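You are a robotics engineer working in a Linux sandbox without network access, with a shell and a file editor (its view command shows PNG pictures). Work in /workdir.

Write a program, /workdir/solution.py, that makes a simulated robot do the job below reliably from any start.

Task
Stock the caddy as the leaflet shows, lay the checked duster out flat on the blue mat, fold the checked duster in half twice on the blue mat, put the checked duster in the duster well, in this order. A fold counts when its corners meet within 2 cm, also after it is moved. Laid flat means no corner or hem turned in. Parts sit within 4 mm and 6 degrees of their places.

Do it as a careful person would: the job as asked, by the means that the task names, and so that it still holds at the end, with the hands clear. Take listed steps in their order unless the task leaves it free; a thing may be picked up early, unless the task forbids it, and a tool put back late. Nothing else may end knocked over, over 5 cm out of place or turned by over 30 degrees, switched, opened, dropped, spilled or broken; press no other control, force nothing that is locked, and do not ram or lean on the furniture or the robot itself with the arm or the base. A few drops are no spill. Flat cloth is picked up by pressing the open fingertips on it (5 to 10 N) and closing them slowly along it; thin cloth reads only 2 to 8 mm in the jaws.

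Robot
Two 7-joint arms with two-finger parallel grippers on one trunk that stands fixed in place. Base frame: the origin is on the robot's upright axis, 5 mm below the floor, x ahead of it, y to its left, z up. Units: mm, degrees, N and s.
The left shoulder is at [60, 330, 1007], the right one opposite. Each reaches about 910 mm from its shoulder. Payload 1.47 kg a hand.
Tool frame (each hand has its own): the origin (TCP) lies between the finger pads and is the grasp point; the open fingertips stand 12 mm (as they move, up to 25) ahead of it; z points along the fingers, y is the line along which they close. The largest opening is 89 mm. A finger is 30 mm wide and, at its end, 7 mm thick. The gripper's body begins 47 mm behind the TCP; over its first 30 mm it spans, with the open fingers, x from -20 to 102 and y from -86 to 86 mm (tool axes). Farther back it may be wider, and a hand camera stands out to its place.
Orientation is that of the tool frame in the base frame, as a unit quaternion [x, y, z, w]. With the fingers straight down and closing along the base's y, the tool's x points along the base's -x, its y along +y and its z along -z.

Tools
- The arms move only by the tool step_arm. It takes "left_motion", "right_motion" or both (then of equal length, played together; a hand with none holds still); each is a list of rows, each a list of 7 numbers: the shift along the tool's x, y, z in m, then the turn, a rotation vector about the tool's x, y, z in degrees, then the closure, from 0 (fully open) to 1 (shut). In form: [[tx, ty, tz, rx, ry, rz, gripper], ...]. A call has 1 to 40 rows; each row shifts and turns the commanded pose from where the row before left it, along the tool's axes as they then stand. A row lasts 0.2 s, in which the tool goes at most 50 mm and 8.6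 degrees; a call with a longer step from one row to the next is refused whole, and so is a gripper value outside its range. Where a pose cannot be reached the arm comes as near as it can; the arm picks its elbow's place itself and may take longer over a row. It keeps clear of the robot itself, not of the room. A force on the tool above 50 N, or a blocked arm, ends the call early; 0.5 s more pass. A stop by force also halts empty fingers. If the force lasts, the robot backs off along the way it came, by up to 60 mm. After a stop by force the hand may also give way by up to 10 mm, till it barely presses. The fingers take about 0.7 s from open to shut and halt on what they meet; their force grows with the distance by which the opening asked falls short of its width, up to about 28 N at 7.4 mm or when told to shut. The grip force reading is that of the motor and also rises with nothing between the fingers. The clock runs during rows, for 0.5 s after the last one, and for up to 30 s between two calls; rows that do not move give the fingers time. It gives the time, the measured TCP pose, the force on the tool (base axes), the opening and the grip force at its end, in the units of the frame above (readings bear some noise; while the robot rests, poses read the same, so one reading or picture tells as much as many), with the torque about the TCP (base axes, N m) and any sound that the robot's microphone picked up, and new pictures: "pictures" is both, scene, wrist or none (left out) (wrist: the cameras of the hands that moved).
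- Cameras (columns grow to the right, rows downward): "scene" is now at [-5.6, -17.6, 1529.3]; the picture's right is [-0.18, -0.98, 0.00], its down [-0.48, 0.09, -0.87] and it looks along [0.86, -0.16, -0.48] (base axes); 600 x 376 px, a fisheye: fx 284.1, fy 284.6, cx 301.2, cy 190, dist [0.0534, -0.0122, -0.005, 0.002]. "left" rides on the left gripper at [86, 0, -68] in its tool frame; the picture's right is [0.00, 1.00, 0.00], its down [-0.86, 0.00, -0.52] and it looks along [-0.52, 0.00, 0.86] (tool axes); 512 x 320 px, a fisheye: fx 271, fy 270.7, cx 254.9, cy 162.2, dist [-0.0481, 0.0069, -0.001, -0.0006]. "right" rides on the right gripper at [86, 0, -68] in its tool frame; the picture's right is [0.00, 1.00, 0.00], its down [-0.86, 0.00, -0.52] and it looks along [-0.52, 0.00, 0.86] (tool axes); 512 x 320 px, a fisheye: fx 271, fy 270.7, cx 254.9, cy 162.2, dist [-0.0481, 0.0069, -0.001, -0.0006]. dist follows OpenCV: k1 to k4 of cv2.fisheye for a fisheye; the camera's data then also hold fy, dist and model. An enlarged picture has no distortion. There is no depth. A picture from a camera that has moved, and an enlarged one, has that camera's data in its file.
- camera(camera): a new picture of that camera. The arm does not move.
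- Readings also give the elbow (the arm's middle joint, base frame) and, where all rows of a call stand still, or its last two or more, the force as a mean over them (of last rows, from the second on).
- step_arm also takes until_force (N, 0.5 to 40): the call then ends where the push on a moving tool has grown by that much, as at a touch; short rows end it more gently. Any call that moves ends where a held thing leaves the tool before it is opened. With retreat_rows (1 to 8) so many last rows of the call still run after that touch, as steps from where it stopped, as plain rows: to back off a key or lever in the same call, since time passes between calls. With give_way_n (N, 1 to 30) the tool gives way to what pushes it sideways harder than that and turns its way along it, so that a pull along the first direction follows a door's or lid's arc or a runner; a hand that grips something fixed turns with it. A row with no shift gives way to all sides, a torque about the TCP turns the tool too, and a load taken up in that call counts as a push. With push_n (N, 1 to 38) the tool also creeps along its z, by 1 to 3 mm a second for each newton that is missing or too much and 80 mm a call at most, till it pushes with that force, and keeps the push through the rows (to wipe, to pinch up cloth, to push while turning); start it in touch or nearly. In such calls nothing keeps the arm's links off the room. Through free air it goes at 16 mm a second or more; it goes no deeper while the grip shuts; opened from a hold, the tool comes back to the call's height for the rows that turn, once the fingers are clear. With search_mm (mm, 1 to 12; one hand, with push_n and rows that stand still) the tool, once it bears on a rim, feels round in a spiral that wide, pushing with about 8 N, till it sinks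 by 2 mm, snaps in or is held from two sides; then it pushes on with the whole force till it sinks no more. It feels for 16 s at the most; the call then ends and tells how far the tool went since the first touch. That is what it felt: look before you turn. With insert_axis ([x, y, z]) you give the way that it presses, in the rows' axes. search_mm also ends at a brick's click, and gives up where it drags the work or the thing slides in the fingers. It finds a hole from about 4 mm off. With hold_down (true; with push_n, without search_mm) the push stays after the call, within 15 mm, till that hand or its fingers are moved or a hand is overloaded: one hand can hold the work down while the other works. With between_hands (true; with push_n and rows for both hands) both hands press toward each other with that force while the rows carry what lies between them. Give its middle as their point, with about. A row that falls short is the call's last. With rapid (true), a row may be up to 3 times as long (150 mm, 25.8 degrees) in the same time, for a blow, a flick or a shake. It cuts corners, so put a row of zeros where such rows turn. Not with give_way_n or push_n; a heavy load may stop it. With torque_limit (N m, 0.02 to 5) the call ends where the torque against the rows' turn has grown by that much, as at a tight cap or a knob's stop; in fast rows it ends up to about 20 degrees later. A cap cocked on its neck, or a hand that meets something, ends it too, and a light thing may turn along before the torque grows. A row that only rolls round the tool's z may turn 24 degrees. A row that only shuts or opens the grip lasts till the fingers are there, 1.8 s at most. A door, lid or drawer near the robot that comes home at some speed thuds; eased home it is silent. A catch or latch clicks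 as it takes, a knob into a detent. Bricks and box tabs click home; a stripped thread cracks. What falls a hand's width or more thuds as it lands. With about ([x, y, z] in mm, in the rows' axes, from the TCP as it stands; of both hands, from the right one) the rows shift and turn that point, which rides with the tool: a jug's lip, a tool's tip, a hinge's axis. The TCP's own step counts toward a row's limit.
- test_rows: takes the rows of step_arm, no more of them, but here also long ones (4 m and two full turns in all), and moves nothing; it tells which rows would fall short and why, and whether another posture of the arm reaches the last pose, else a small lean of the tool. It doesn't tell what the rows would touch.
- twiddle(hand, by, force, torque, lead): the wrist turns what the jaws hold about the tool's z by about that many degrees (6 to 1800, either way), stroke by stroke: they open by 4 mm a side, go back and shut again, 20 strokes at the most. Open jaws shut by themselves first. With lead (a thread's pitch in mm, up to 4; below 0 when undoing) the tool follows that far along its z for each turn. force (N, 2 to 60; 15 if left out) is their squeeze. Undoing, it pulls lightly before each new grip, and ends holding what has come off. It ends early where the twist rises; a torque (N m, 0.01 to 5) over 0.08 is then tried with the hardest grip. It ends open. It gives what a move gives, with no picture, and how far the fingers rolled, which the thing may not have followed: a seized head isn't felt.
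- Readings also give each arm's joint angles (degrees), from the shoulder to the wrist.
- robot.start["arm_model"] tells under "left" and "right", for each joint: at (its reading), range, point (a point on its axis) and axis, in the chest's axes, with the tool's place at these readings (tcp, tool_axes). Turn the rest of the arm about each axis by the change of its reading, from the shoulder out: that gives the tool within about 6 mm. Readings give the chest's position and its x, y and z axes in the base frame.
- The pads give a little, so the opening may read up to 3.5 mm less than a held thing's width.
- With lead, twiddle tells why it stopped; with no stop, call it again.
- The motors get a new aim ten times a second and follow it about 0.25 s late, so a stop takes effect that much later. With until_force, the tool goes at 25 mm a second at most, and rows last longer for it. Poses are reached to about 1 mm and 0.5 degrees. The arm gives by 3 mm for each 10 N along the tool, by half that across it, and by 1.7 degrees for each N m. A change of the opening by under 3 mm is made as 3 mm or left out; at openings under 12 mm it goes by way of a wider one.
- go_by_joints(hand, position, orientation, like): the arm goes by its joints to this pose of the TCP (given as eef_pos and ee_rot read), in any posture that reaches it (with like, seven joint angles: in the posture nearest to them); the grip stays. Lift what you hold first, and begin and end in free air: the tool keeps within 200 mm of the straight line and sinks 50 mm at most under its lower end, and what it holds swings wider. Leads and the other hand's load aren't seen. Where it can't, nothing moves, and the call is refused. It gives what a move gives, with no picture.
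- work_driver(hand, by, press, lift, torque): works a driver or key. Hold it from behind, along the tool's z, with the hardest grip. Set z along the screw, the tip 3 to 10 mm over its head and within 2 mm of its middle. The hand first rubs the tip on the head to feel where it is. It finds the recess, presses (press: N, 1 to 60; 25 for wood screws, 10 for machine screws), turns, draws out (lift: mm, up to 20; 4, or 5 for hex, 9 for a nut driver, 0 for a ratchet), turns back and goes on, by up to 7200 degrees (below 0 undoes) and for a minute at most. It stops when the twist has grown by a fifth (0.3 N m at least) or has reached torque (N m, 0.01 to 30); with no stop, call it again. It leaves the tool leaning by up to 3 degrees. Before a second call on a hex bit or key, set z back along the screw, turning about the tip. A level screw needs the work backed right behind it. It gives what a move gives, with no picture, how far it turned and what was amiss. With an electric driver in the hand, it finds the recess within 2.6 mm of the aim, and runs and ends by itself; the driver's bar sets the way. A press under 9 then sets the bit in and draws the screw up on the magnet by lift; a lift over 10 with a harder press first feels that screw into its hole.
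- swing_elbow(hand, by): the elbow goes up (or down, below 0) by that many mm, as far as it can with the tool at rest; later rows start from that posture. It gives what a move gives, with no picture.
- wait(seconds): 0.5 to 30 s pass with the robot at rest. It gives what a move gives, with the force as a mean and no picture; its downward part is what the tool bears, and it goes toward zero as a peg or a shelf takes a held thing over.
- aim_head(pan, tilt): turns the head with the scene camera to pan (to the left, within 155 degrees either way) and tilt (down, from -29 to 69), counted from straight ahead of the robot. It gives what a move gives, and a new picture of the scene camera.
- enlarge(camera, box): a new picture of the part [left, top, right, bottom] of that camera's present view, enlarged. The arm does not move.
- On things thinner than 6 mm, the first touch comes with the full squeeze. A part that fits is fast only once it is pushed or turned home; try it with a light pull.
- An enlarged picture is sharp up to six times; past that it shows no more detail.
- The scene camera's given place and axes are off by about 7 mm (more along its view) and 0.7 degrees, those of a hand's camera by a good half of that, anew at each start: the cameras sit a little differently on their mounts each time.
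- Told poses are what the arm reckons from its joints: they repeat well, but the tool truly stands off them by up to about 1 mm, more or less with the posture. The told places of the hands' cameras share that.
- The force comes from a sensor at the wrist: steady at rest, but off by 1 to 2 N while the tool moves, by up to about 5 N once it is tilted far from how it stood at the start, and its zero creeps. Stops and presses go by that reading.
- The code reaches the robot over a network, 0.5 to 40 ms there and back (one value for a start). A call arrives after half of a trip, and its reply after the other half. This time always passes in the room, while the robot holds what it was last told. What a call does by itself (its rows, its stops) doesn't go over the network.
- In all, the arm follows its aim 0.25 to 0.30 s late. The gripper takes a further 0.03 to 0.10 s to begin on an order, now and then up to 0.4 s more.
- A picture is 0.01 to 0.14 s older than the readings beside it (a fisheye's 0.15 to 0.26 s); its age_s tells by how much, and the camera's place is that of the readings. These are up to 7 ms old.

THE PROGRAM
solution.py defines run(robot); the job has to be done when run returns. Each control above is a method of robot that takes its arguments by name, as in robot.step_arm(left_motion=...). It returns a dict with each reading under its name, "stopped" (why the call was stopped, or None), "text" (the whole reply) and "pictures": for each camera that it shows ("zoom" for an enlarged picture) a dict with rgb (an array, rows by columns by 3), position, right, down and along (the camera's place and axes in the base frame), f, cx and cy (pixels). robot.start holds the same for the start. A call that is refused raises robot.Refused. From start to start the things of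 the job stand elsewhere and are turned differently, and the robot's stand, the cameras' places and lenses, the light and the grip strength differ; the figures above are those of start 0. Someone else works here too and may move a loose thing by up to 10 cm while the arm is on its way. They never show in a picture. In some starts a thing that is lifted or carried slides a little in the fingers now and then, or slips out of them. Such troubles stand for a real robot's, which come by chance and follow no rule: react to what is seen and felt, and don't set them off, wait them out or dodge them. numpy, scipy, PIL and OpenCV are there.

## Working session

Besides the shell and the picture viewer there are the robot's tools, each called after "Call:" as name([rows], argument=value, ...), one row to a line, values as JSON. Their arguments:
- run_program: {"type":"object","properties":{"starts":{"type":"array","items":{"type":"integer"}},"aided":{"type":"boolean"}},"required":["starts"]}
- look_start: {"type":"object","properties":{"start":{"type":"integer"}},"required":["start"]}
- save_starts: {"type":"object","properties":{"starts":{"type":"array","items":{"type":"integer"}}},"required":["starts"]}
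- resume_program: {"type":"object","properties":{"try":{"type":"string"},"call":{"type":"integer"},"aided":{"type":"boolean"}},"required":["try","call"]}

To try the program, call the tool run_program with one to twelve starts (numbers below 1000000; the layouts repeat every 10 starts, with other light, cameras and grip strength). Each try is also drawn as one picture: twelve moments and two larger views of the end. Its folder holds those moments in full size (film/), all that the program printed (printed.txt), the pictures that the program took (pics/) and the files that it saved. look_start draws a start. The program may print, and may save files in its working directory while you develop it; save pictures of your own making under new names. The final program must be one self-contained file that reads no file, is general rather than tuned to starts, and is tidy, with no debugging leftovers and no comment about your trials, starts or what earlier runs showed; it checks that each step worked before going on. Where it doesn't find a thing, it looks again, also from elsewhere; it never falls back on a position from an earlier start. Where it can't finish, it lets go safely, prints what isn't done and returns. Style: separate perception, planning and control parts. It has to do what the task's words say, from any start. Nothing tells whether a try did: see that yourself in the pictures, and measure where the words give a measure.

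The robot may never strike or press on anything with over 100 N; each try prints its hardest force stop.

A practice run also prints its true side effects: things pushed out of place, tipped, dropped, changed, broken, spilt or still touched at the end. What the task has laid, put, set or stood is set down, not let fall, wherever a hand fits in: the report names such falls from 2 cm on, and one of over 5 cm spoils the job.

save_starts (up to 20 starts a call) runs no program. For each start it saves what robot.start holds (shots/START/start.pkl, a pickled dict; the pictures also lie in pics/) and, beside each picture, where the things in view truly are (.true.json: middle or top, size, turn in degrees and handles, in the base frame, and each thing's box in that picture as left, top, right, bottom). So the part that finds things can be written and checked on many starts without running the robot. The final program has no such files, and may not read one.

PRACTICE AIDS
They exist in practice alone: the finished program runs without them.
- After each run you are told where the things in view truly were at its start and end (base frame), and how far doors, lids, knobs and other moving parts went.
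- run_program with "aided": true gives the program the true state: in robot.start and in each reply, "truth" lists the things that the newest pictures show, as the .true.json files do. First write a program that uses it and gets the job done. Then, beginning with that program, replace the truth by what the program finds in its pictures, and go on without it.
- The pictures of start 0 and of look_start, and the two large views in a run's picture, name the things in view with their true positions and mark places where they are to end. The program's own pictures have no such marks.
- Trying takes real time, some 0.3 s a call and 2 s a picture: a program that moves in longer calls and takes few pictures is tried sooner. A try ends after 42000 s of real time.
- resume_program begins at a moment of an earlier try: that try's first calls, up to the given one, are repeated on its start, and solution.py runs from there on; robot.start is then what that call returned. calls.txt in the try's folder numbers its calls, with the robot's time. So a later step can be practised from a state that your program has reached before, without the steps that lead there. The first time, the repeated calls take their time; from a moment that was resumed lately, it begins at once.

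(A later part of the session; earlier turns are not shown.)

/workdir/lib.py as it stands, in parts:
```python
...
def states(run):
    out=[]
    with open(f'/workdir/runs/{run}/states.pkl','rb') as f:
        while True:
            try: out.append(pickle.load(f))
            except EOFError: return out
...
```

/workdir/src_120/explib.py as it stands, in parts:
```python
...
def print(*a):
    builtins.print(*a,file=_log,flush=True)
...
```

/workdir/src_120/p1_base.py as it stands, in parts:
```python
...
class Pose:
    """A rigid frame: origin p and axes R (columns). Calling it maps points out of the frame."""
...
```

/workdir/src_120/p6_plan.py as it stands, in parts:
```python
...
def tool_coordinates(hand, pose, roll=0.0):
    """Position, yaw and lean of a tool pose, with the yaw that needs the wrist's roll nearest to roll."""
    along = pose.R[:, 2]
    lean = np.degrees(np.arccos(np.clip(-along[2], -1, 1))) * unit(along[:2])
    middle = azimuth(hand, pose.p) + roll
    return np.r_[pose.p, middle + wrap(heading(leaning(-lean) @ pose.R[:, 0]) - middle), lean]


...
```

View /workdir/tmp/a.png

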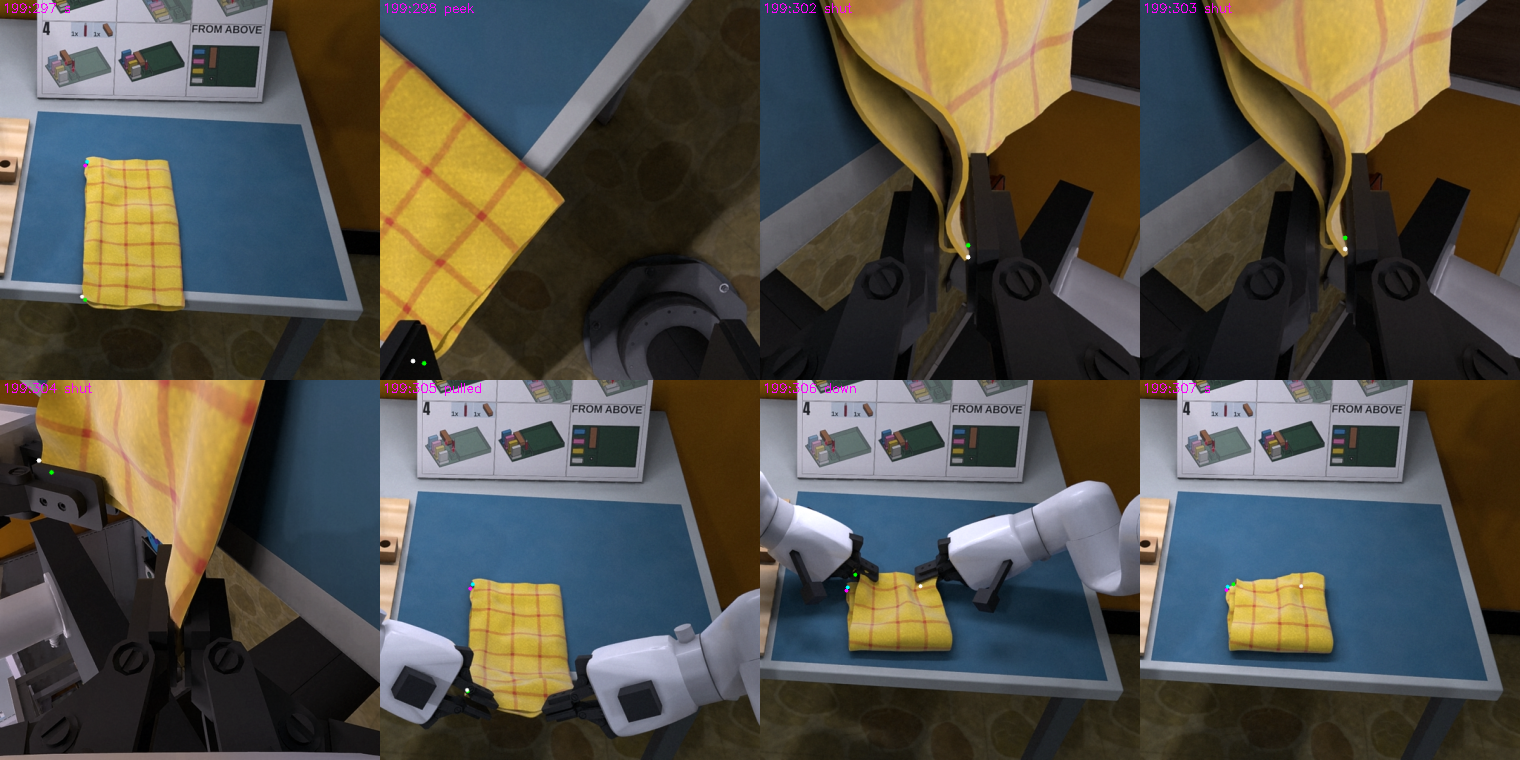

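```bash
cd /workdir; grep -n -E "LOOK|TROUBLE|FLAT|misfit|peek|RESULT|STOP|caddy" runs/120_start194/log.txt | cut -c1-200 | awk 'NR<=400' | grep -E "TROUBLE|FLAT|RESULT|STOP|caddy|misfit" | cut -c1-150
```

```text
5:c22 t36 caddy [-0.3 -0.1 -0. ] -0.01 0.98
14:c42 t104 caddy [-0.3 -0.1 -0. ] -0.03 1.00
22:c60 t136 caddy [-0.3 -0.2 -0. ] -0.03 0.98
30:c77 t168 caddy [-0.4 -0.1 -0. ] -0.01 0.97
38:c94 t199 caddy [-0.4 -0.2 -0. ] -0.03 0.95
46:c111 t234 caddy [-0.4 -0.1 -0. ] -0.02 0.95
65:c136 t309 TROUBLE <run_path>.Trouble: the chalk holder sits askew in the jaws
66:c143 t328 caddy [-0.9 -0.1 -0. ] 0.02 0.96
74:c159 t366 caddy [-0.9 -0.1 -0. ] 0.02 0.95
83:c176 t404 caddy [-0.9 -0.1 -0. ] 0.04 0.94
99:c216 t482 TROUBLE <run_path>.Trouble: the duster has been moved
127:c298 t664    STOPPED: stopped in row 27 (right hand): the held thing left the tool; the commanded pose is now the measured one [[-0.5 -0.1  1. ] [
128:c298 t664 TROUBLE <run_path>.Trouble: a move was stopped in row 27 (right hand): the held thing left the tool; the commanded pose is now the measu
187:c479 t1044 misfit 8.30 8.70 True
188:c479 t1044 FLAT
206:c522 t1136 RESULT F1 21.00 
211:c539 t1174 RESULT TURNED 26.00 
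229:c581 t1260 RESULT F2 24.00 
235:c609 t1318 TROUBLE! <run_path>.Trouble: the duster's corners do not meet
240:c624 t1347 TROUBLE <run_path>.Trouble: the hands cannot get there
278:c779 t1658 TROUBLE <run_path>.Trouble: the duster has been moved
297:c889 t1876 misfit 15.18 20.98 True
312:c936 t1965 TROUBLE <run_path>.Trouble: the duster has been moved
314:c945 t1981    STOPPED: stopped in row 18 (left hand): the arm was blocked (hand on something outside); the commanded pose is now the measured one 
318:c946 t1983 TROUBLE <run_path>.Trouble: the left hand fell short of its aim
321:c956 t2002    STOPPED: stopped in row 18 (left hand): the arm was blocked; the commanded pose is now the measured one [[-0.3 -0.8  1.4] [-0.9  1. 
325:c957 t2004 TROUBLE <run_path>.Trouble: the left hand fell short of its aim
327:c966 t2021    STOPPED: stopped in row 18 (left hand): the arm was blocked; the commanded pose is now the measured one [[-0.4 -0.2  0.3] [-0.3  1. 
331:c967 t2023 TROUBLE <run_path>.Trouble: the left hand fell short of its aim
333:c976 t2040    STOPPED: stopped in row 18 (left hand): the arm was blocked; the commanded pose is now the measured one [[0.1 0.3 0.3] [-0.3  0.9  0
338:c987 t2065 TROUBLE <run_path>.Trouble: the hands cannot get there
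380:c1140 t2386 TROUBLE <run_path>.Trouble: the duster has been moved
411:c1243 t2589 TROUBLE <run_path>.Trouble: the duster has been moved
412:c1245 t2593 TROUBLE! <run_path>.Trouble: the duster does not lie flat
416:c1265 t2626 TROUBLE <run_path>.Trouble: the duster has been moved
442:c1346 t2779 TROUBLE <run_path>.Trouble: the duster has been moved
449:c1364 t2817 TROUBLE <run_path>.Trouble: the duster slipped out of the fingers
466:c1407 t2909    STOPPED: stopped in row 2 (left hand): the held thing left the tool; the commanded pose is now the measured one [[-0.3  1.5 -0.4]]
496:c1537 t3161 misfit 8.32 9.18 True
517:c1643 t3362 misfit 9.82 13.14 True
518:c1643 t3362 FLAT
537:c1686 t3453 RESULT F1 14.00 
542:c1703 t3491 RESULT TURNED 13.00 
563:c1746 t3578 RESULT F2 20.00 
570:c1776 t3639 RESULT PROBED 19.00 
571:c1778 t3641 caddy [2.2 0.4 0. ] 1.89 0.32
580:c1814 t3713 RESULT WELL 22.00 [[106,506,19],[117,487,23],[109,503,17],[107,502,19]] open 0.25 top 39
582:c1817 t3718 caddy [1.1 0.6 0. ] 1.65 0.31
```

```bash
cd /workdir && awk '{c=substr($1,2)+0} c>=900 && c<=1000' runs/120_start194/log.txt | cut -c1-240
```

```text
c904 t1903 gather 195 [[left [-148.6  171.2] [-131.    0.    0.] 32 1.60]] [[-1.3  1.7  6.7]]
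c909 t1912 firmed [[1.60 27.50]]
c910 t1912 gather 196 [[right [-123.7  -76.2] [139.   0.   0.] 28 1.60]] [[-0.1 -0.3  6.7]]
c912 t1921 width 272.88 [0.8 2.5 0.3] [1.60 1.60]
c914 t1928    down 197 [[-165,-61,6],[-145,220,1],[103,188,11],[106,-68,23]] open 0.92 top 25
c919 t1935 LOOK 198 share 1.01 [294 288 285 283] rag 6 | [[-165,-61,6],[-145,220,1],[127,183,24],[118,-74,15]] open 0.94 top 24
c927 t1947 peek 202 [[[-161.  -60.] 6] [[113. -69.] 14] [[133. 185.] 19] [[-147.  223.] -2]]
c933 t1961 smooth 202 [[right [109.9 -65.2] [41. 14.  8.] 0 49.10]] [[0.6 1.1 3.5]]
c936 t1965 TROUBLE <run_path>.Trouble: the duster has been moved
c940 t1971 LOOK 204 share 1.01 [292 284 287 286] rag 6 | [[-132,-97,6],[-116,187,1],[156,150,24],[150,-108,13]] open 0.94 top 24
c945 t1981    STOPPED: stopped in row 18 (left hand): the arm was blocked (hand on something outside); the commanded pose is now the measured one [[-0.2 -0.5  2.5] [-0.1  0.7  1. ]]
c945 t1981    pair [[[-113.  189.] 0.79] [[-118. -103.] 0.74]] 5.03 -0.04
c945 t1981    pair [[[-118. -103.] 0.74] [[ 169. -111.] 0.61]] 4.57 0.36
c946 t1983    off left [ 604.5    6.4  931.7 -137.     0.     0. ] 231.14 138.60 56.74 [20.20 53.50 -4.30 86.70 175.20 61.80 -175.40] [left hand out of reach, approached as far as the arm can: row 2 (row 2: joint 5, 7 at its end (1 is at th
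c946 t1983 TROUBLE <run_path>.Trouble: the left hand fell short of its aim
c950 t1992    restore right [-56.  17.  35.  76. -10.  89. -22.] [-28.  15.   0.  76.  -0.  89. -28.] None
c951 t1992 LOOK 207 share 1.01 [293 284 287 286] rag 6 | [[-132,-97,6],[-116,187,1],[156,150,24],[150,-108,13]] open 0.94 top 24
c956 t2002    STOPPED: stopped in row 18 (left hand): the arm was blocked; the commanded pose is now the measured one [[-0.3 -0.8  1.4] [-0.9  1.   0.6]]
c956 t2002    pair [[[-113.  189.] 0.79] [[-118. -103.] 0.74]] 5.04 -0.04
c956 t2002    pair [[[-118. -103.] 0.74] [[ 169. -111.] 0.61]] 4.57 0.36
c957 t2004    off left [ 582.  -253.6  933.    -4.6   47.8   -3.9] 387.58 57.62 42.65 [16.30 54.20 4.00 86.00 175.60 63.40 -175.50] [left hand out of reach, approached as far as the arm can: row 1 (row 1: joint 5, 7 at its end (1 is at the 
c957 t2004 TROUBLE <run_path>.Trouble: the left hand fell short of its aim
c961 t2011 LOOK 210 share 1.01 [292 284 287 286] rag 7 | [[-132,-97,6],[-116,187,1],[156,150,24],[150,-108,13]] open 0.94 top 24
c966 t2021    STOPPED: stopped in row 18 (left hand): the arm was blocked; the commanded pose is now the measured one [[-0.4 -0.2  0.3] [-0.3  1.   0.7]]
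c966 t2021    pair [[[-112.  190.] 0.78] [[-118. -103.] 0.73]] 4.99 -0.04
c966 t2021    pair [[[-118. -103.] 0.73] [[ 169. -111.] 0.60]] 4.54 0.36
c967 t2023    off left [ 581.9 -253.6  933.    -4.6   47.8   -3.8] 387.14 56.65 42.56 [15.60 53.90 4.70 86.80 175.20 62.70 -176.10] [left hand out of reach, approached as far as the arm can: row 1 (row 1: joint 5, 7 at its end (1 is at the 
c967 t2023 TROUBLE <run_path>.Trouble: the left hand fell short of its aim
c971 t2030 LOOK 213 share 1.01 [292 284 287 286] rag 7 | [[-132,-97,6],[-116,187,1],[156,150,24],[150,-108,13]] open 0.94 top 24
c976 t2040    STOPPED: stopped in row 18 (left hand): the arm was blocked; the commanded pose is now the measured one [[0.1 0.3 0.3] [-0.3  0.9  0. ]]
c976 t2040    pair [[[-112.  190.] 0.78] [[-118. -103.] 0.73]] 4.99 -0.04
c976 t2040    pair [[[-118. -103.] 0.73] [[ 169. -111.] 0.60]] 4.53 0.36
c983 t2055 gather 216 [[right [-110.1  -76.7] [-36.   0.   0.] 37 1.60]] [[ 0.1 -1.   7.1]]
c987 t2065 LOOK 217 share 0.46 [235 349 114 201] rag 21 | [[-61,-61,93],[-130,55,1],[-32,266,37],[-45,7,5]] open 0.38 top 94
c987 t2065 TROUBLE <run_path>.Trouble: the hands cannot get there
c995 t2081 LOOK 218 share 0.36 [169 292  75 249] rag 24 | [[62,-70,16],[-49,-120,1],[-52,109,22],[40,-137,1]] open 0.33 top 60
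c996 t2086    off right [649.  -86.8 931.7  47.4   0.    0. ] 3.16 0.16 53.11 [-3.50 41.00 40.20 73.10 -25.90 75.10 -11.30] [stops so far: 4]
```

```bash
cd /workdir && cat src/p8_control.py | sed -n 1,175p
```

```text
# ======================================================================================
# Control: arms and cameras
# ======================================================================================

ROW_TIME, ROWS_PER_CALL, ROW_TURN = 0.2, 40, 8.0


def closure_for(opening):
    return float(np.clip(1 - opening / MAX_OPENING, 0, 1))


def as_path(poses):
    return poses if isinstance(poses, list) else [poses]


class Arms:
    """Moves the hands through tool poses given in the base frame."""

    def __init__(self, robot):
        self.robot, self.state = robot, dict(robot.start)
        self.closure = {hand: 1.0 if self.state[f"{hand}_grip_force"] > 5 else closure_for(self.opening(hand))
                        for hand in HANDS}
        self.aims = {}

    def pose(self, hand):
        return Pose(self.state[f"{hand}_eef_pos"], Rotation.from_quat(self.state[f"{hand}_ee_rot"]).as_matrix())

    def opening(self, hand):
        return float(self.state[f"{hand}_opening"])

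    def force(self, hand):
        return vec(*self.state[f"{hand}_ft_force"])

    def holds(self, hand):
        return self.closure[hand] == 1 and self.opening(hand) > 0.6

    def shape(self, hand):
        return [box.placed(self.pose(hand)) for box in hand_boxes(self.opening(hand))]

    def coordinates(self, hand):
        """Where the next rows begin: under a load that bends the arm, this is its last aim and not its reading."""
        roll = self.state[f"{hand}_joint angles"][6] * (1 if hand == "left" else -1)
        return tool_coordinates(hand, self.aims.pop(hand, self.pose(hand)), roll)

    def play(self, rows, **options):
        """Runs rows for one hand or both; gives the reason if they were stopped."""
        for first in range(0, max(map(len, rows.values())), ROWS_PER_CALL):
            motions = {f"{hand}_motion": np.array(r[first:first + ROWS_PER_CALL], float).tolist()
                       for hand, r in rows.items()}
            self.state.update(self.robot.step_arm(**motions, **options))
            if self.state["stopped"]:
                if "as much as was asked" not in self.state["stopped"]: log("   STOPPED:", self.state["stopped"][:150], [self.force(h) for h in rows])  # DEV
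                return self.state["stopped"]
        return None

    def rows_along(self, paths, speed):
        """Rows that lead the hands through their waypoints in step with each other."""
        knots = {hand: np.array([self.coordinates(hand), *(tool_coordinates(hand, pose) for pose in path)])
                 for hand, path in paths.items()}
        for knot in knots.values():
            for last, this in zip(knot, knot[1:]):
                this[3] -= 360 * np.trunc((this[3] - last[3]) / 305)
        legs = np.array([np.diff(k, axis=0) for k in knots.values()])
        lengths = np.maximum(norm(legs[..., :3]) / (speed * ROW_TIME),
                             (np.abs(legs[..., 3]) + norm(legs[..., 4:])) / ROW_TURN).max(0)
        times = np.r_[0, np.cumsum(lengths + 1e-6)]
        ticks = np.linspace(0, times[-1], int(np.ceil(times[-1])) + 1)
        rows = {}
        for hand, knot in knots.items():
            poses = [tool_pose(c[:3], c[3], c[4:]) for c in np.array([np.interp(ticks, times, k) for k in knot.T]).T]
            steps = [a.inverse() * b for a, b in zip(poses, poses[1:])]
            rows[hand] = [[*s.p / 1000, *Rotation.from_matrix(s.R).as_rotvec(degrees=True), self.closure[hand]]
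                          for s in steps]
        return rows

    def still(self, hand, count):
        return [[0] * 6 + [self.closure[hand]]] * count

    def move(self, paths, speed=230, settle=2, loaded=False):
        """Moves through free air; each hand is given a pose or a list of them, and leans where it must."""
        paths = {hand: [within_reach(hand, pose) for pose in as_path(path)] for hand, path in paths.items()}
        rows = self.rows_along(paths, speed)
        stopped = self.play({hand: r + self.still(hand, settle) for hand, r in rows.items()})
        if stopped:
            raise Trouble(f"a move was {stopped}")
        for hand, path in paths.items():
            miss, twist = norm(self.pose(hand).p - path[-1].p), angle_between(self.pose(hand).R, path[-1].R)
            if miss > 3 + 9 * loaded or twist > 1.5 + loaded: log("   off", hand, tool_coordinates(hand, path[-1]), miss, twist, spare_reach(hand, path[-1]), self.state[f"{hand}_joint angles"], [l for l in self.state["text"].split("\n") if not l.startswith(("left_", "right_", "time", "chest", "head")) and "allow a turn" not in l][:2])  # DEV
            if miss > 25 or twist > 8:
                raise Trouble(f"the {hand} hand fell short of its aim")
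            if loaded:
                self.aims[hand] = path[-1]

    def travel(self, paths, settle=2):
        """Moves hands that are not tied to each other, in an order that keeps the arms apart."""
        paths = {hand: as_path(path) for hand, path in paths.items()}
        for group in moving_order({hand: self.pose(hand) for hand in HANDS}, paths):
            self.move({hand: paths[hand] for hand in group}, settle=settle)

    def park(self, poses):
        """Moves to these poses, high over the table, and there restores a posture that has drifted."""
        for attempt in range(2):
            try:
                self.travel(poses)
            except Trouble:
                if attempt:
                    raise
            for hand, pose in poses.items():
                joints = self.state[f"{hand}_joint angles"]
                if joints[1] < 0 or abs(joints[2]) > 30 or joints[5] < 0:
                    self.swing(hand, pose, PARKED_JOINTS)
            if all(norm(self.pose(hand).p - pose.p) < 25 for hand, pose in poses.items()):
                return

    def swing(self, hand, pose, like):
        """Goes to a pose by way of the joints, into the posture that is nearest to like; tells whether it got there."""
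        before = self.state[f"{hand}_joint angles"]  # DEV
        self.aims.pop(hand, None)
        with contextlib.suppress(self.robot.Refused):
            self.state.update(self.robot.go_by_joints(hand=hand, position=pose.p.tolist(), like=like,
                                                      orientation=Rotation.from_matrix(pose.R).as_quat().tolist()))
        log("   restore", hand, np.round(before), np.round(self.state[f"{hand}_joint angles"]), self.state["stopped"])  # DEV
        return norm(self.pose(hand).p - pose.p) < 25

    def touch(self, hand, path, force, speed=25):
        """Moves slowly to a pose, or through a list of them, until the hand meets this force; tells whether it did."""
        return bool(self.play(self.rows_along({hand: as_path(path)}, speed), until_force=force))

    def grip(self, openings, rows=1):
        """Sets the openings of the hands, spread over so many rows."""
        ramps = {hand: np.linspace(self.closure[hand], closure_for(width), rows + 1)[1:]
                 for hand, width in openings.items()}
        self.closure.update({hand: ramp[-1] for hand, ramp in ramps.items()})
        return self.play({hand: [[0] * 6 + [c] for c in ramp] for hand, ramp in ramps.items()})

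    def firm_up(self, hands):
        """Shuts the fingers anew where they have halted on something that has since given way."""
        slack = [hand for hand in hands if self.holds(hand) and self.state[f"{hand}_grip_force"] < 9]
        if slack:
            self.play({hand: [[0] * 6 + [closure_for(self.opening(hand) + 3.5)], *self.still(hand, 2)]
                       for hand in slack})
            log("firmed", [(self.opening(h), self.state[f"{h}_grip_force"]) for h in slack])  # DEV

    def move_and_grip(self, paths, opening, speed):
        """Follows short paths while the fingers go evenly to this opening."""
        rows = {hand: np.array(r) for hand, r in self.rows_along(paths, speed).items()}
        for hand, r in rows.items():
            r[:, 6] = np.linspace(self.closure[hand], closure_for(opening), len(r) + 1)[1:]
            self.closure[hand] = closure_for(opening)
        return self.play({hand: [*r, *self.still(hand, 3)] for hand, r in rows.items()})

    def lift(self, hands, height, speed):
        """Raises the hands from where they are, whatever they hold."""
        if hands:
            paths = {hand: [within_reach(hand, self.pose(hand).shifted(height * UP))] for hand in hands}
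            self.play(self.rows_along(paths, speed))

    def play_pressing(self, rows, force):
        """Runs rows while the hands keep pressing down with this force."""
        return self.play(rows, push_n=force, insert_axis=unit(-sum(self.pose(hand).R[2] for hand in rows)).tolist())

    def press(self, hands, force, rows=9):
        """Lets the hands sink the last few mm until they press with this force."""
        self.play_pressing({hand: self.still(hand, rows) for hand in hands}, force)

    def wipe(self, paths, force):
        """Follows level paths with the fingertips pressed down."""
        rows = {hand: self.still(hand, 3) + r + self.still(hand, 2) for hand, r in self.rows_along(paths, 45).items()}
        if self.play_pressing(rows, force):
            raise Trouble("a sliding hand was stopped")

    def press_and_grip(self, shifts, force, opening):
        """Presses the fingertips down and brings them slowly to this opening, while each hand moves by its shift."""
```

```bash
cd /workdir && cat lib.py | head -50; python3 - <<'E'
from lib import *
S=states('runs/120_start194') if False else None
E
sed -n 1,150p src/p6_plan.py
```

```text
import glob,pickle,time,sys
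for _f in sorted(glob.glob('/workdir/src/p[0-9]*.py'))+['/workdir/src/dev.py']: exec(compile(open(_f).read(),_f,'exec'))
from mont import mont
DEV['echo']=True
np.set_printoptions(precision=2,suppress=True,linewidth=170)
def load(s): return pickle.load(open(f'/workdir/runs/008_start{s}/views.pkl','rb'))
def tr(S,n): return [t for t in S['truth'] if t['name']==n]
def lv(f,n=None):
    """load a kept view: returns View with .d (dict), .caddy, .mat"""
    if n is not None: f=f'/workdir/runs/{f}/v{n:03d}.pkl'
    d=pickle.load(open(f,'rb')); p=d['picture']; p['rgb']=cv2.imdecode(p['rgb'],1)
    v=View(p,d['mount'],d['white'],[b.placed(Pose(a,R)) for a,R,o in d['hands'].values() for b in hand_boxes(o)])
    v.d=d; v.caddy=Pose(*d['caddy']) if 'caddy' in d else None; v.mat=Pose(*d['mat']) if 'mat' in d else None; v.img=p['rgb']; v.file=f
    return v
def draw_rims(v,frame,rims,img=None,col=(255,0,255)):
    img=v.img.copy() if img is None else img
    for r in rims:
        for u in v.project(frame(r.points()[0])): cv2.circle(img,(int(u[0]*8),int(u[1]*8)),8,col,-1,cv2.LINE_AA,3)
    return img
def grey(a): return np.dstack([np.clip(a*255,0,255).astype(np.uint8)]*3)
def tf(v,name):
    t=[t for t in v.d['truth'] if t['name']==name]
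    return Pose(t[0]['top'],turn_z(t[0]['yaw']+90)) if t else None
def tk(v):
    t=[t for t in v.d['truth'] if t['name']=='checked duster']
    return np.array(t[0]['own_corners']) if t else np.zeros((0,3))
def draw_sil(S,K=(),lines=False,tips=None):
    im=grey(.4+S.lines*8) if lines else np.clip(S.rgb*200/max(1,np.percentile(S.rgb,98)),0,255).astype(np.uint8)
    px=lambda p:tuple(int(round(a)) for a in S.pixels_at(p))
    for t in S.tips() if tips is None else tips:
        for d in (t.onward,t.backward): cv2.line(im,px(t.p),px(t.p+30*d),(255,0,255),1,cv2.LINE_AA)
        cv2.putText(im,f'{t.trueness:.2f}',px(t.p-22*t.inward+[4,-16,0]),0,.5,(255,255,255),1)
    for k in K: cv2.circle(im,px(S.view.on_level(S.view.project(k),S.frame.p[2])),5,(0,255,0),1)
    return im[70:520,70:590]
def sil(v): return Silhouette(v, v.mat * Pose([-6, -4, 0]), MAT_SIZE / 2 + [7, 10])
def draw_sil(S,K=()):
    im=np.clip(S.rgb*210/max(1,np.percentile(S.rgb,98)),0,255).astype(np.uint8).copy()
    cv2.polylines(im,[S.pixels_at(S.outline).round().astype(np.int32)],True,(255,0,255),1)
    for k in K: cv2.circle(im,tuple(S.pixels_at(k).round().astype(int).tolist()),3,(0,255,0),-1)
    return im[::-1,::-1].copy()
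def states(run):
    out=[]
    with open(f'/workdir/runs/{run}/states.pkl','rb') as f:
        while True:
            try: out.append(pickle.load(f))
            except EOFError: return out
def bright(im,size=None):
    im=np.clip(im*min(2.5,210/np.percentile(im,98)),0,255).astype(np.uint8)
    return im if size is None else cv2.resize(im,size,interpolation=cv2.INTER_AREA)
def draw_part(v,part,pose,size=150,half=75,poses=()):


# ======================================================================================
# Planning: what the arms can reach
# ======================================================================================

SHOULDERS = {"left": vec(60, 330, 1007), "right": vec(60, -330, 1007)}
FINGERS_DOWN = np.diag([1.0, -1.0, -1.0])


def leaning(lean):
    """The turn that leans downward fingers toward the level vector lean, by its length."""
    return turn([lean[1], -lean[0], 0])


def tool_pose(p, yaw=0.0, lean=(0, 0)):
    """A tool pose whose camera side points along yaw."""
    return Pose(p, leaning(lean) @ turn_z(yaw) @ FINGERS_DOWN)


def azimuth(hand, point):
    return heading(point - SHOULDERS[hand])


def tool_coordinates(hand, pose, roll=0.0):
    """Position, yaw and lean of a tool pose, with the yaw that needs the wrist's roll nearest to roll."""
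    along = pose.R[:, 2]
    lean = np.degrees(np.arccos(np.clip(-along[2], -1, 1))) * unit(along[:2])
    middle = azimuth(hand, pose.p) + roll
    return np.r_[pose.p, middle + wrap(heading(leaning(-lean) @ pose.R[:, 0]) - middle), lean]


def wrist_roll(hand, pose):
    return tool_coordinates(hand, pose)[3] - azimuth(hand, pose.p)


def wrist_place(hand, pose):
    along = pose.R[:, 2]
    flange = pose.p - 247 * along
    inward = SHOULDERS[hand] - flange
    return flange + 76 * unit(inward - (inward @ along) * along)


def spare_reach(hand, pose):
    """How much farther the arm could stretch at this tool pose; negative if it is out of reach."""
    return 640 - float(norm(wrist_place(hand, pose) - SHOULDERS[hand]))


def wrist_bend(hand, pose):
    """The angle from the tool up to the forearm; where it passes zero, the wrist flips over."""
    arm = wrist_place(hand, pose) - SHOULDERS[hand]
    span = norm(arm)
    forearm = np.arcsin(arm[2] / span) - np.arccos(min((351 ** 2 + span ** 2 - 298 ** 2) / (2 * 351 * span), 1))
    return float(np.degrees(forearm - np.arctan2(pose.R[2, 2], pose.R[:2, 2] @ unit(arm[:2])))) - 13


def reachable(hand, pose):
    return spare_reach(hand, pose) >= 0 and wrist_bend(hand, pose) >= 8 and abs(wrist_roll(hand, pose)) <= 145


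def within_reach(hand, pose):
    """The pose, leaned away from the shoulder by as little as brings it within reach."""
    for lean in range(0, 80, 2):
        leaned = Pose(pose.p, leaning(lean * toward(azimuth(hand, pose.p))) @ pose.R)
        if spare_reach(hand, leaned) >= 0:
            break
    return leaned


PARKED = {"left": tool_pose([540, 600, 1100]), "right": tool_pose([540, -590, 1100])}
PARKED_JOINTS = [-30, 15, 0, 80, 0, 85, -30]
CLEAR_OF_MAT = {"left": tool_pose([600, 400, 1080]), "right": PARKED["right"]}


class Relief:
    """The heights of the things on the table, as a map with a margin round each of them."""
    CORNER, CELL, SHAPE = vec(200, -800), 2.0, (520, 900)

    def __init__(self, mat, boxes, margin=4):
        self.mat, self.level = mat, mat.p[2]
        self.heights = np.full(self.SHAPE, self.level, np.float32)
        for corners in sorted((box.corners() for box in boxes), key=lambda c: c[:, 2].max()):
            cells = 16 * (corners[:, :2] - self.CORNER)[:, ::-1] / self.CELL
            cv2.fillConvexPoly(self.heights, cv2.convexHull(cells.astype(np.int32)), corners[:, 2].max(), shift=4)
        across = 2 * int(margin / self.CELL) + 1
        self.heights = cv2.dilate(self.heights, cv2.getStructuringElement(cv2.MORPH_ELLIPSE, (across, across)))

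    def bears(self, points):
        """Which points lie between the table's front edge and the leaflet, or the end of the arms' reach beside it."""
        x, y, _ = np.moveaxis(self.mat.local(points), -1, 0)
        return (x > TABLE_EDGE - 25) & (x < np.where(np.abs(y - 25) < 285, 140, 300))

    def clearance(self, points):
        cells = np.clip(np.rint((points[..., :2] - self.CORNER) / self.CELL), 0, np.subtract(self.SHAPE, 1)).astype(int)
        return (points[..., 2] - self.heights[cells[..., 0], cells[..., 1]]).min(-1)

    def unevenness(self, point, reach):
        """How much the heights differ within reach of a point."""
        offsets = [(x, y, 0) for x, y in itertools.product(np.linspace(-reach, reach, 9), repeat=2)]
        return np.ptp(self.clearance((point + offsets)[:, None]))

    def under_hand(self, pose, opening):
        """How far the hand could sink from this pose before it touches something."""
        return self.clearance(pose(hand_points(round(opening))))


@dataclass
class Option:
    """A pose that a hand could take, and how much speaks against it."""
    hand: str
    pose: Pose
    cost: float

    def balls(self):
        """The hand and the arm as balls (x, y, z, radius)."""
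        wrist, shoulder = wrist_place(self.hand, self.pose), SHOULDERS[self.hand]
        elbow = (wrist + shoulder) / 2 + UP * np.sqrt(max(325 ** 2 - norm(wrist - shoulder) ** 2 / 4, 0))
        return np.vstack([np.column_stack([self.pose(HAND_BALLS[:, :3]), HAND_BALLS[:, 3]]),
                          np.insert(np.linspace([wrist, shoulder], elbow, 6).reshape(-1, 3), 3, ARM_RADIUS, axis=1)])


def arm_gap(a, b, rise=0):
    """The least distance between two arms, with the first raised by rise."""
    return float((norm(a.balls[:, None, :3] + rise * UP - b.balls[:, :3]) - a.balls[:, None, 3] - b.balls[:, 3]).min())


def choose(options, rises=(0,)):
    """The cheapest choice of one option for each hand in which the arms keep clear of each other."""
    for choice in sorted(itertools.product(*options), key=lambda c: sum(option.cost for option in c)):
        if len(choice) == 1 or all(arm_gap(*choice, rise) > 20 for rise in rises):
            return {option.hand: option for option in choice}
    raise Trouble("the hands cannot get there")


def moving_order(starts, paths):
    """Whether the hands best follow their paths together or one after the other, as groups of hands."""
    def room(order):
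        stands, gaps = {hand: [Option(hand, starts[hand], 0)] for hand in HANDS}, []
        for group in order:
            for hand in group:
                knots = [tool_coordinates(hand, within_reach(hand, pose)) for pose in (starts[hand], *paths[hand])]
                stands[hand] = [Option(hand, tool_pose(c[:3], c[3], c[4:]), 0)
                                for a, b in zip(knots, knots[1:]) for c in np.linspace(a, b, 9)[1:]]
            gaps += [arm_gap(*(s[min(k, len(s) - 1)] for s in stands.values())) for k in range(len(stands[group[0]]))]
            stands = {hand: s[-1:] for hand, s in stands.items()}
        return np.minimum(np.array(gaps) - 70, 0).min()

    return max([[list(paths)], *([[hand] for hand in order] for order in itertools.permutations(paths))], key=room)
```

```bash
cd /workdir && python3 - <<'E'
from lib import *
S=states('120_start194')
for s in S:
    if 919<=s['call']<=990:
        P=Pose(s['left_eef_pos'],Rotation.from_quat(s['left_ee_rot']).as_matrix())
        print(s['call'],tool_coordinates('left',P).round(),np.round(s['left_joint angles']).astype(int).tolist(),np.round(s['left_elbow']),s['left_ft_force'])
E
sed -n '943,948p' runs/120_start194/calls.txt | cut -c1-250
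```

```text
920 [ 600.  400. 1081.    0.    0.    0.] [-5, 14, -3, 81, 1, 85, -8] [ 180.  343. 1279.] [0.2, 0.8, 1.4]
922 [ 600.  400. 1081.    0.    0.    0.] [-5, 14, -3, 81, 1, 85, -8] [ 180.  343. 1279.] [0.2, 0.6, 1.0]
924 [794.  55. 862. -20.  19.  -7.] [18, 60, 5, 49, -5, 51, 2] [ 324.  238. 1109.] [0.2, 0.6, 1.3]
926 [515.  82. 863. -29.  18. -10.] [17, 8, 11, 135, -3, 18, 2] [ 143.  294. 1291.] [0.1, 0.6, 1.1]
928 [ 600.  400. 1079.   -0.    0.   -0.] [-3, 14, -5, 81, 1, 85, -8] [ 180.  341. 1279.] [0.2, 0.5, 1.3]
929 [ 600.  400. 1080.   -0.    0.   -0.] [-3, 14, -5, 81, 1, 85, -8] [ 180.  341. 1279.] [0.2, 0.8, 1.2]
930 [ 600.  400. 1080.   -0.    0.   -0.] [-3, 14, -5, 81, 1, 85, -8] [ 180.  341. 1279.] [0.5, 0.7, 1.4]
931 [ 600.  400. 1079.   -0.    0.   -0.] [-3, 14, -5, 81, 1, 85, -8] [ 180.  341. 1279.] [0.3, 0.5, 1.1]
932 [ 600.  400. 1080.   -0.    0.   -0.] [-3, 14, -5, 81, 1, 85, -8] [ 180.  341. 1279.] [0.5, 0.7, 1.2]
933 [ 600.  400. 1079.   -0.    0.   -0.] [-3, 14, -5, 81, 1, 85, -8] [ 180.  341. 1279.] [0.4, 0.8, 1.2]
934 [ 600.  400. 1080.   -0.    0.   -0.] [-3, 14, -5, 81, 1, 85, -8] [ 180.  341. 1279.] [0.2, 0.7, 1.1]
935 [ 600.  400. 1080.   -0.    0.   -0.] [-3, 14, -5, 81, 1, 85, -8] [ 180.  341. 1279.] [0.2, 0.5, 1.2]
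937 [ 600.  400. 1079.   -0.    0.   -0.] [-3, 14, -5, 81, 1, 85, -8] [ 180.  341. 1279.] [0.1, 0.6, 1.1]
938 [ 600.  400. 1080.   -0.    0.   -0.] [-3, 14, -5, 81, 1, 85, -8] [ 180.  341. 1279.] [0.2, 0.9, 1.2]
939 [ 600.  399. 1080.   -0.    0.   -0.] [-3, 14, -5, 81, 1, 85, -8] [ 180.  341. 1279.] [0.4, 0.8, 1.4]
941 [ 600.  400. 1080.   -0.    0.   -0.] [-3, 14, -5, 81, 1, 85, -8] [ 180.  341. 1279.] [0.4, 0.8, 1.3]
943 [ 600.  400. 1080.   -0.    0.   -0.] [-3, 14, -5, 81, 1, 85, -8] [ 180.  341. 1279.] [0.6, 1.0, 1.0]
945 [833.  81. 897. -17.  99. -39.] [14, 59, 3, 82, 174, 67, -174] [ 328.  258. 1115.] [-0.1, 0.7, 1.0]
946 [822.  79. 901. -25.  94. -39.] [20, 54, -4, 87, 175, 62, -175] [ 312.  242. 1139.] [-0.7, 1.1, 0.3]
947 [ 823.   80. 1070.  -25.   93.  -39.] [21, 36, -5, 86, 173, 44, -173] [ 263.  257. 1212.] [-0.4, 0.9, 0.6]
948 [ 823.   80. 1070.  -25.   94.  -39.] [21, 36, -5, 86, 173, 44, -173] [ 263.  257. 1212.] [-0.3, 1.1, 0.4]
949 [ 600.  400. 1080.    0.   -0.    0.] [1, 14, -10, 81, 2, 85, -9] [ 181.  337. 1279.] [0.4, 0.9, 1.1]
950 [ 600.  400. 1080.   -0.   -0.    0.] [1, 14, -10, 81, 2, 85, -9] [ 181.  337. 1279.] [0.3, 0.9, 1.1]
952 [ 600.  400. 1080.    0.   -0.    0.] [1, 14, -10, 81, 2, 85, -9] [ 181.  337. 1279.] [0.5, 0.9, 0.8]
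954 [ 600.  400. 1080.    0.   -0.    0.] [1, 14, -10, 81, 2, 85, -9] [ 181.  337. 1279.] [0.1, 1.0, 1.2]
956 [834.  78. 904. -18. 100. -40.] [16, 59, 1, 81, 175, 68, -173] [ 327.  251. 1113.] [-0.9, 1.0, 0.6]
957 [816.  54. 906. -17.  96. -39.] [16, 54, 4, 86, 176, 63, -176] [ 316.  251. 1136.] [-0.2, 0.9, 0.6]
958 [ 816.   54. 1076.  -17.   96.  -39.] [15, 37, 6, 86, 176, 46, -175] [ 268.  268. 1211.] [-0.8, 1.2, 0.3]
959 [ 816.   53. 1076.  -17.   96.  -39.] [15, 37, 6, 86, 176, 46, -175] [ 268.  268. 1211.] [-0.6, 1.1, 0.3]
960 [ 601.  401. 1081.    0.    0.   -0.] [-3, 14, -6, 81, 2, 85, -8] [ 181.  341. 1279.] [0.0, 0.9, 0.8]
962 [ 601.  401. 1081.   -0.    0.   -0.] [-3, 14, -6, 81, 2, 85, -8] [ 181.  341. 1279.] [0.3, 0.9, 1.0]
964 [ 601.  401. 1081.    0.    0.   -0.] [-3, 14, -6, 81, 2, 85, -8] [ 181.  341. 1279.] [0.0, 1.0, 1.1]
966 [832.  78. 897. -18.  99. -40.] [14, 59, 3, 82, 173, 68, -174] [ 328.  259. 1114.] [-0.3, 1.0, 0.7]
967 [813.  55. 900. -17.  95. -38.] [16, 54, 5, 87, 175, 63, -176] [ 317.  254. 1137.] [-0.4, 1.2, 0.2]
968 [ 813.   55. 1069.  -17.   95.  -38.] [14, 36, 6, 87, 176, 45, -176] [ 267.  270. 1213.] [-0.4, 1.2, 0.6]
969 [ 813.   55. 1070.  -18.   94.  -39.] [14, 36, 6, 87, 175, 45, -175] [ 267.  271. 1213.] [-0.3, 0.8, 0.3]
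970 [ 598.  398. 1080.    0.    0.    0.] [-3, 13, -4, 82, 1, 85, -8] [ 178.  341. 1280.] [0.0, 0.9, 1.1]
972 [ 598.  398. 1080.    0.    0.    0.] [-3, 13, -4, 82, 1, 85, -8] [ 178.  341. 1280.] [0.0, 0.9, 0.8]
974 [ 598.  398. 1080.    0.    0.    0.] [-3, 13, -4, 82, 1, 85, -8] [ 178.  341. 1280.] [0.2, 0.8, 0.8]
976 [830.  79. 896. -18.  99. -40.] [14, 59, 3, 83, 173, 68, -174] [ 328.  259. 1115.] [-0.3, 0.9, 0.0]
977 [ 599.  400. 1081.    0.    0.    0.] [-3, 13, -5, 82, 1, 84, -8] [ 177.  341. 1280.] [0.1, 1.1, 1.0]
978 [ 599.  400. 1081.    0.    0.    0.] [-3, 13, -5, 82, 1, 84, -8] [ 177.  341. 1280.] [0.2, 1.3, 0.8]
980 [ 599.  400. 1081.    0.    0.    0.] [-3, 13, -5, 82, 1, 84, -8] [ 177.  341. 1280.] [0.1, 1.3, 1.0]
981 [ 599.  400. 1081.    0.    0.    0.] [-3, 13, -5, 82, 1, 84, -8] [ 177.  341. 1280.] [0.2, 1.1, 0.7]
982 [ 599.  400. 1081.    0.    0.    0.] [-3, 13, -5, 82, 1, 84, -8] [ 177.  341. 1280.] [0.0, 1.0, 0.6]
983 [ 599.  400. 1081.    0.    0.    0.] [-3, 13, -5, 82, 1, 84, -8] [ 177.  341. 1280.] [0.2, 0.9, 0.7]
984 [ 599.  400. 1081.    0.    0.    0.] [-3, 13, -5, 82, 1, 84, -8] [ 177.  341. 1280.] [-0.2, 1.1, 1.0]
985 [ 599.  400. 1081.    0.    0.    0.] [-3, 13, -5, 82, 1, 84, -8] [ 177.  341. 1280.] [0.0, 0.9, 0.9]
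986 [ 600.  400. 1080.    0.    0.    0.] [-3, 14, -5, 81, 1, 85, -8] [ 180.  341. 1279.] [0.0, 1.0, 0.9]
988 [ 600.  400. 1080.   -0.    0.   -0.] [-3, 14, -5, 81, 1, 85, -8] [ 180.  341. 1279.] [0.1, 1.0, 0.9]
989 [ 600.  400. 1080.   -0.    0.   -0.] [-3, 14, -5, 81, 1, 85, -8] [ 180.  341. 1279.] [0.1, 1.2, 0.8]
990 [ 600.  400. 1080.   -0.    0.   -0.] [-3, 14, -5, 81, 1, 85, -8] [ 180.  341. 1279.] [0.1, 1.0, 1.0]
943 1977.1 s step_arm
944 1977.1 s enlarge
945 1981.4 s step_arm
946 1982.9 s step_arm
947 1985.1 s step_arm
948 1986.4 s step_arm
```

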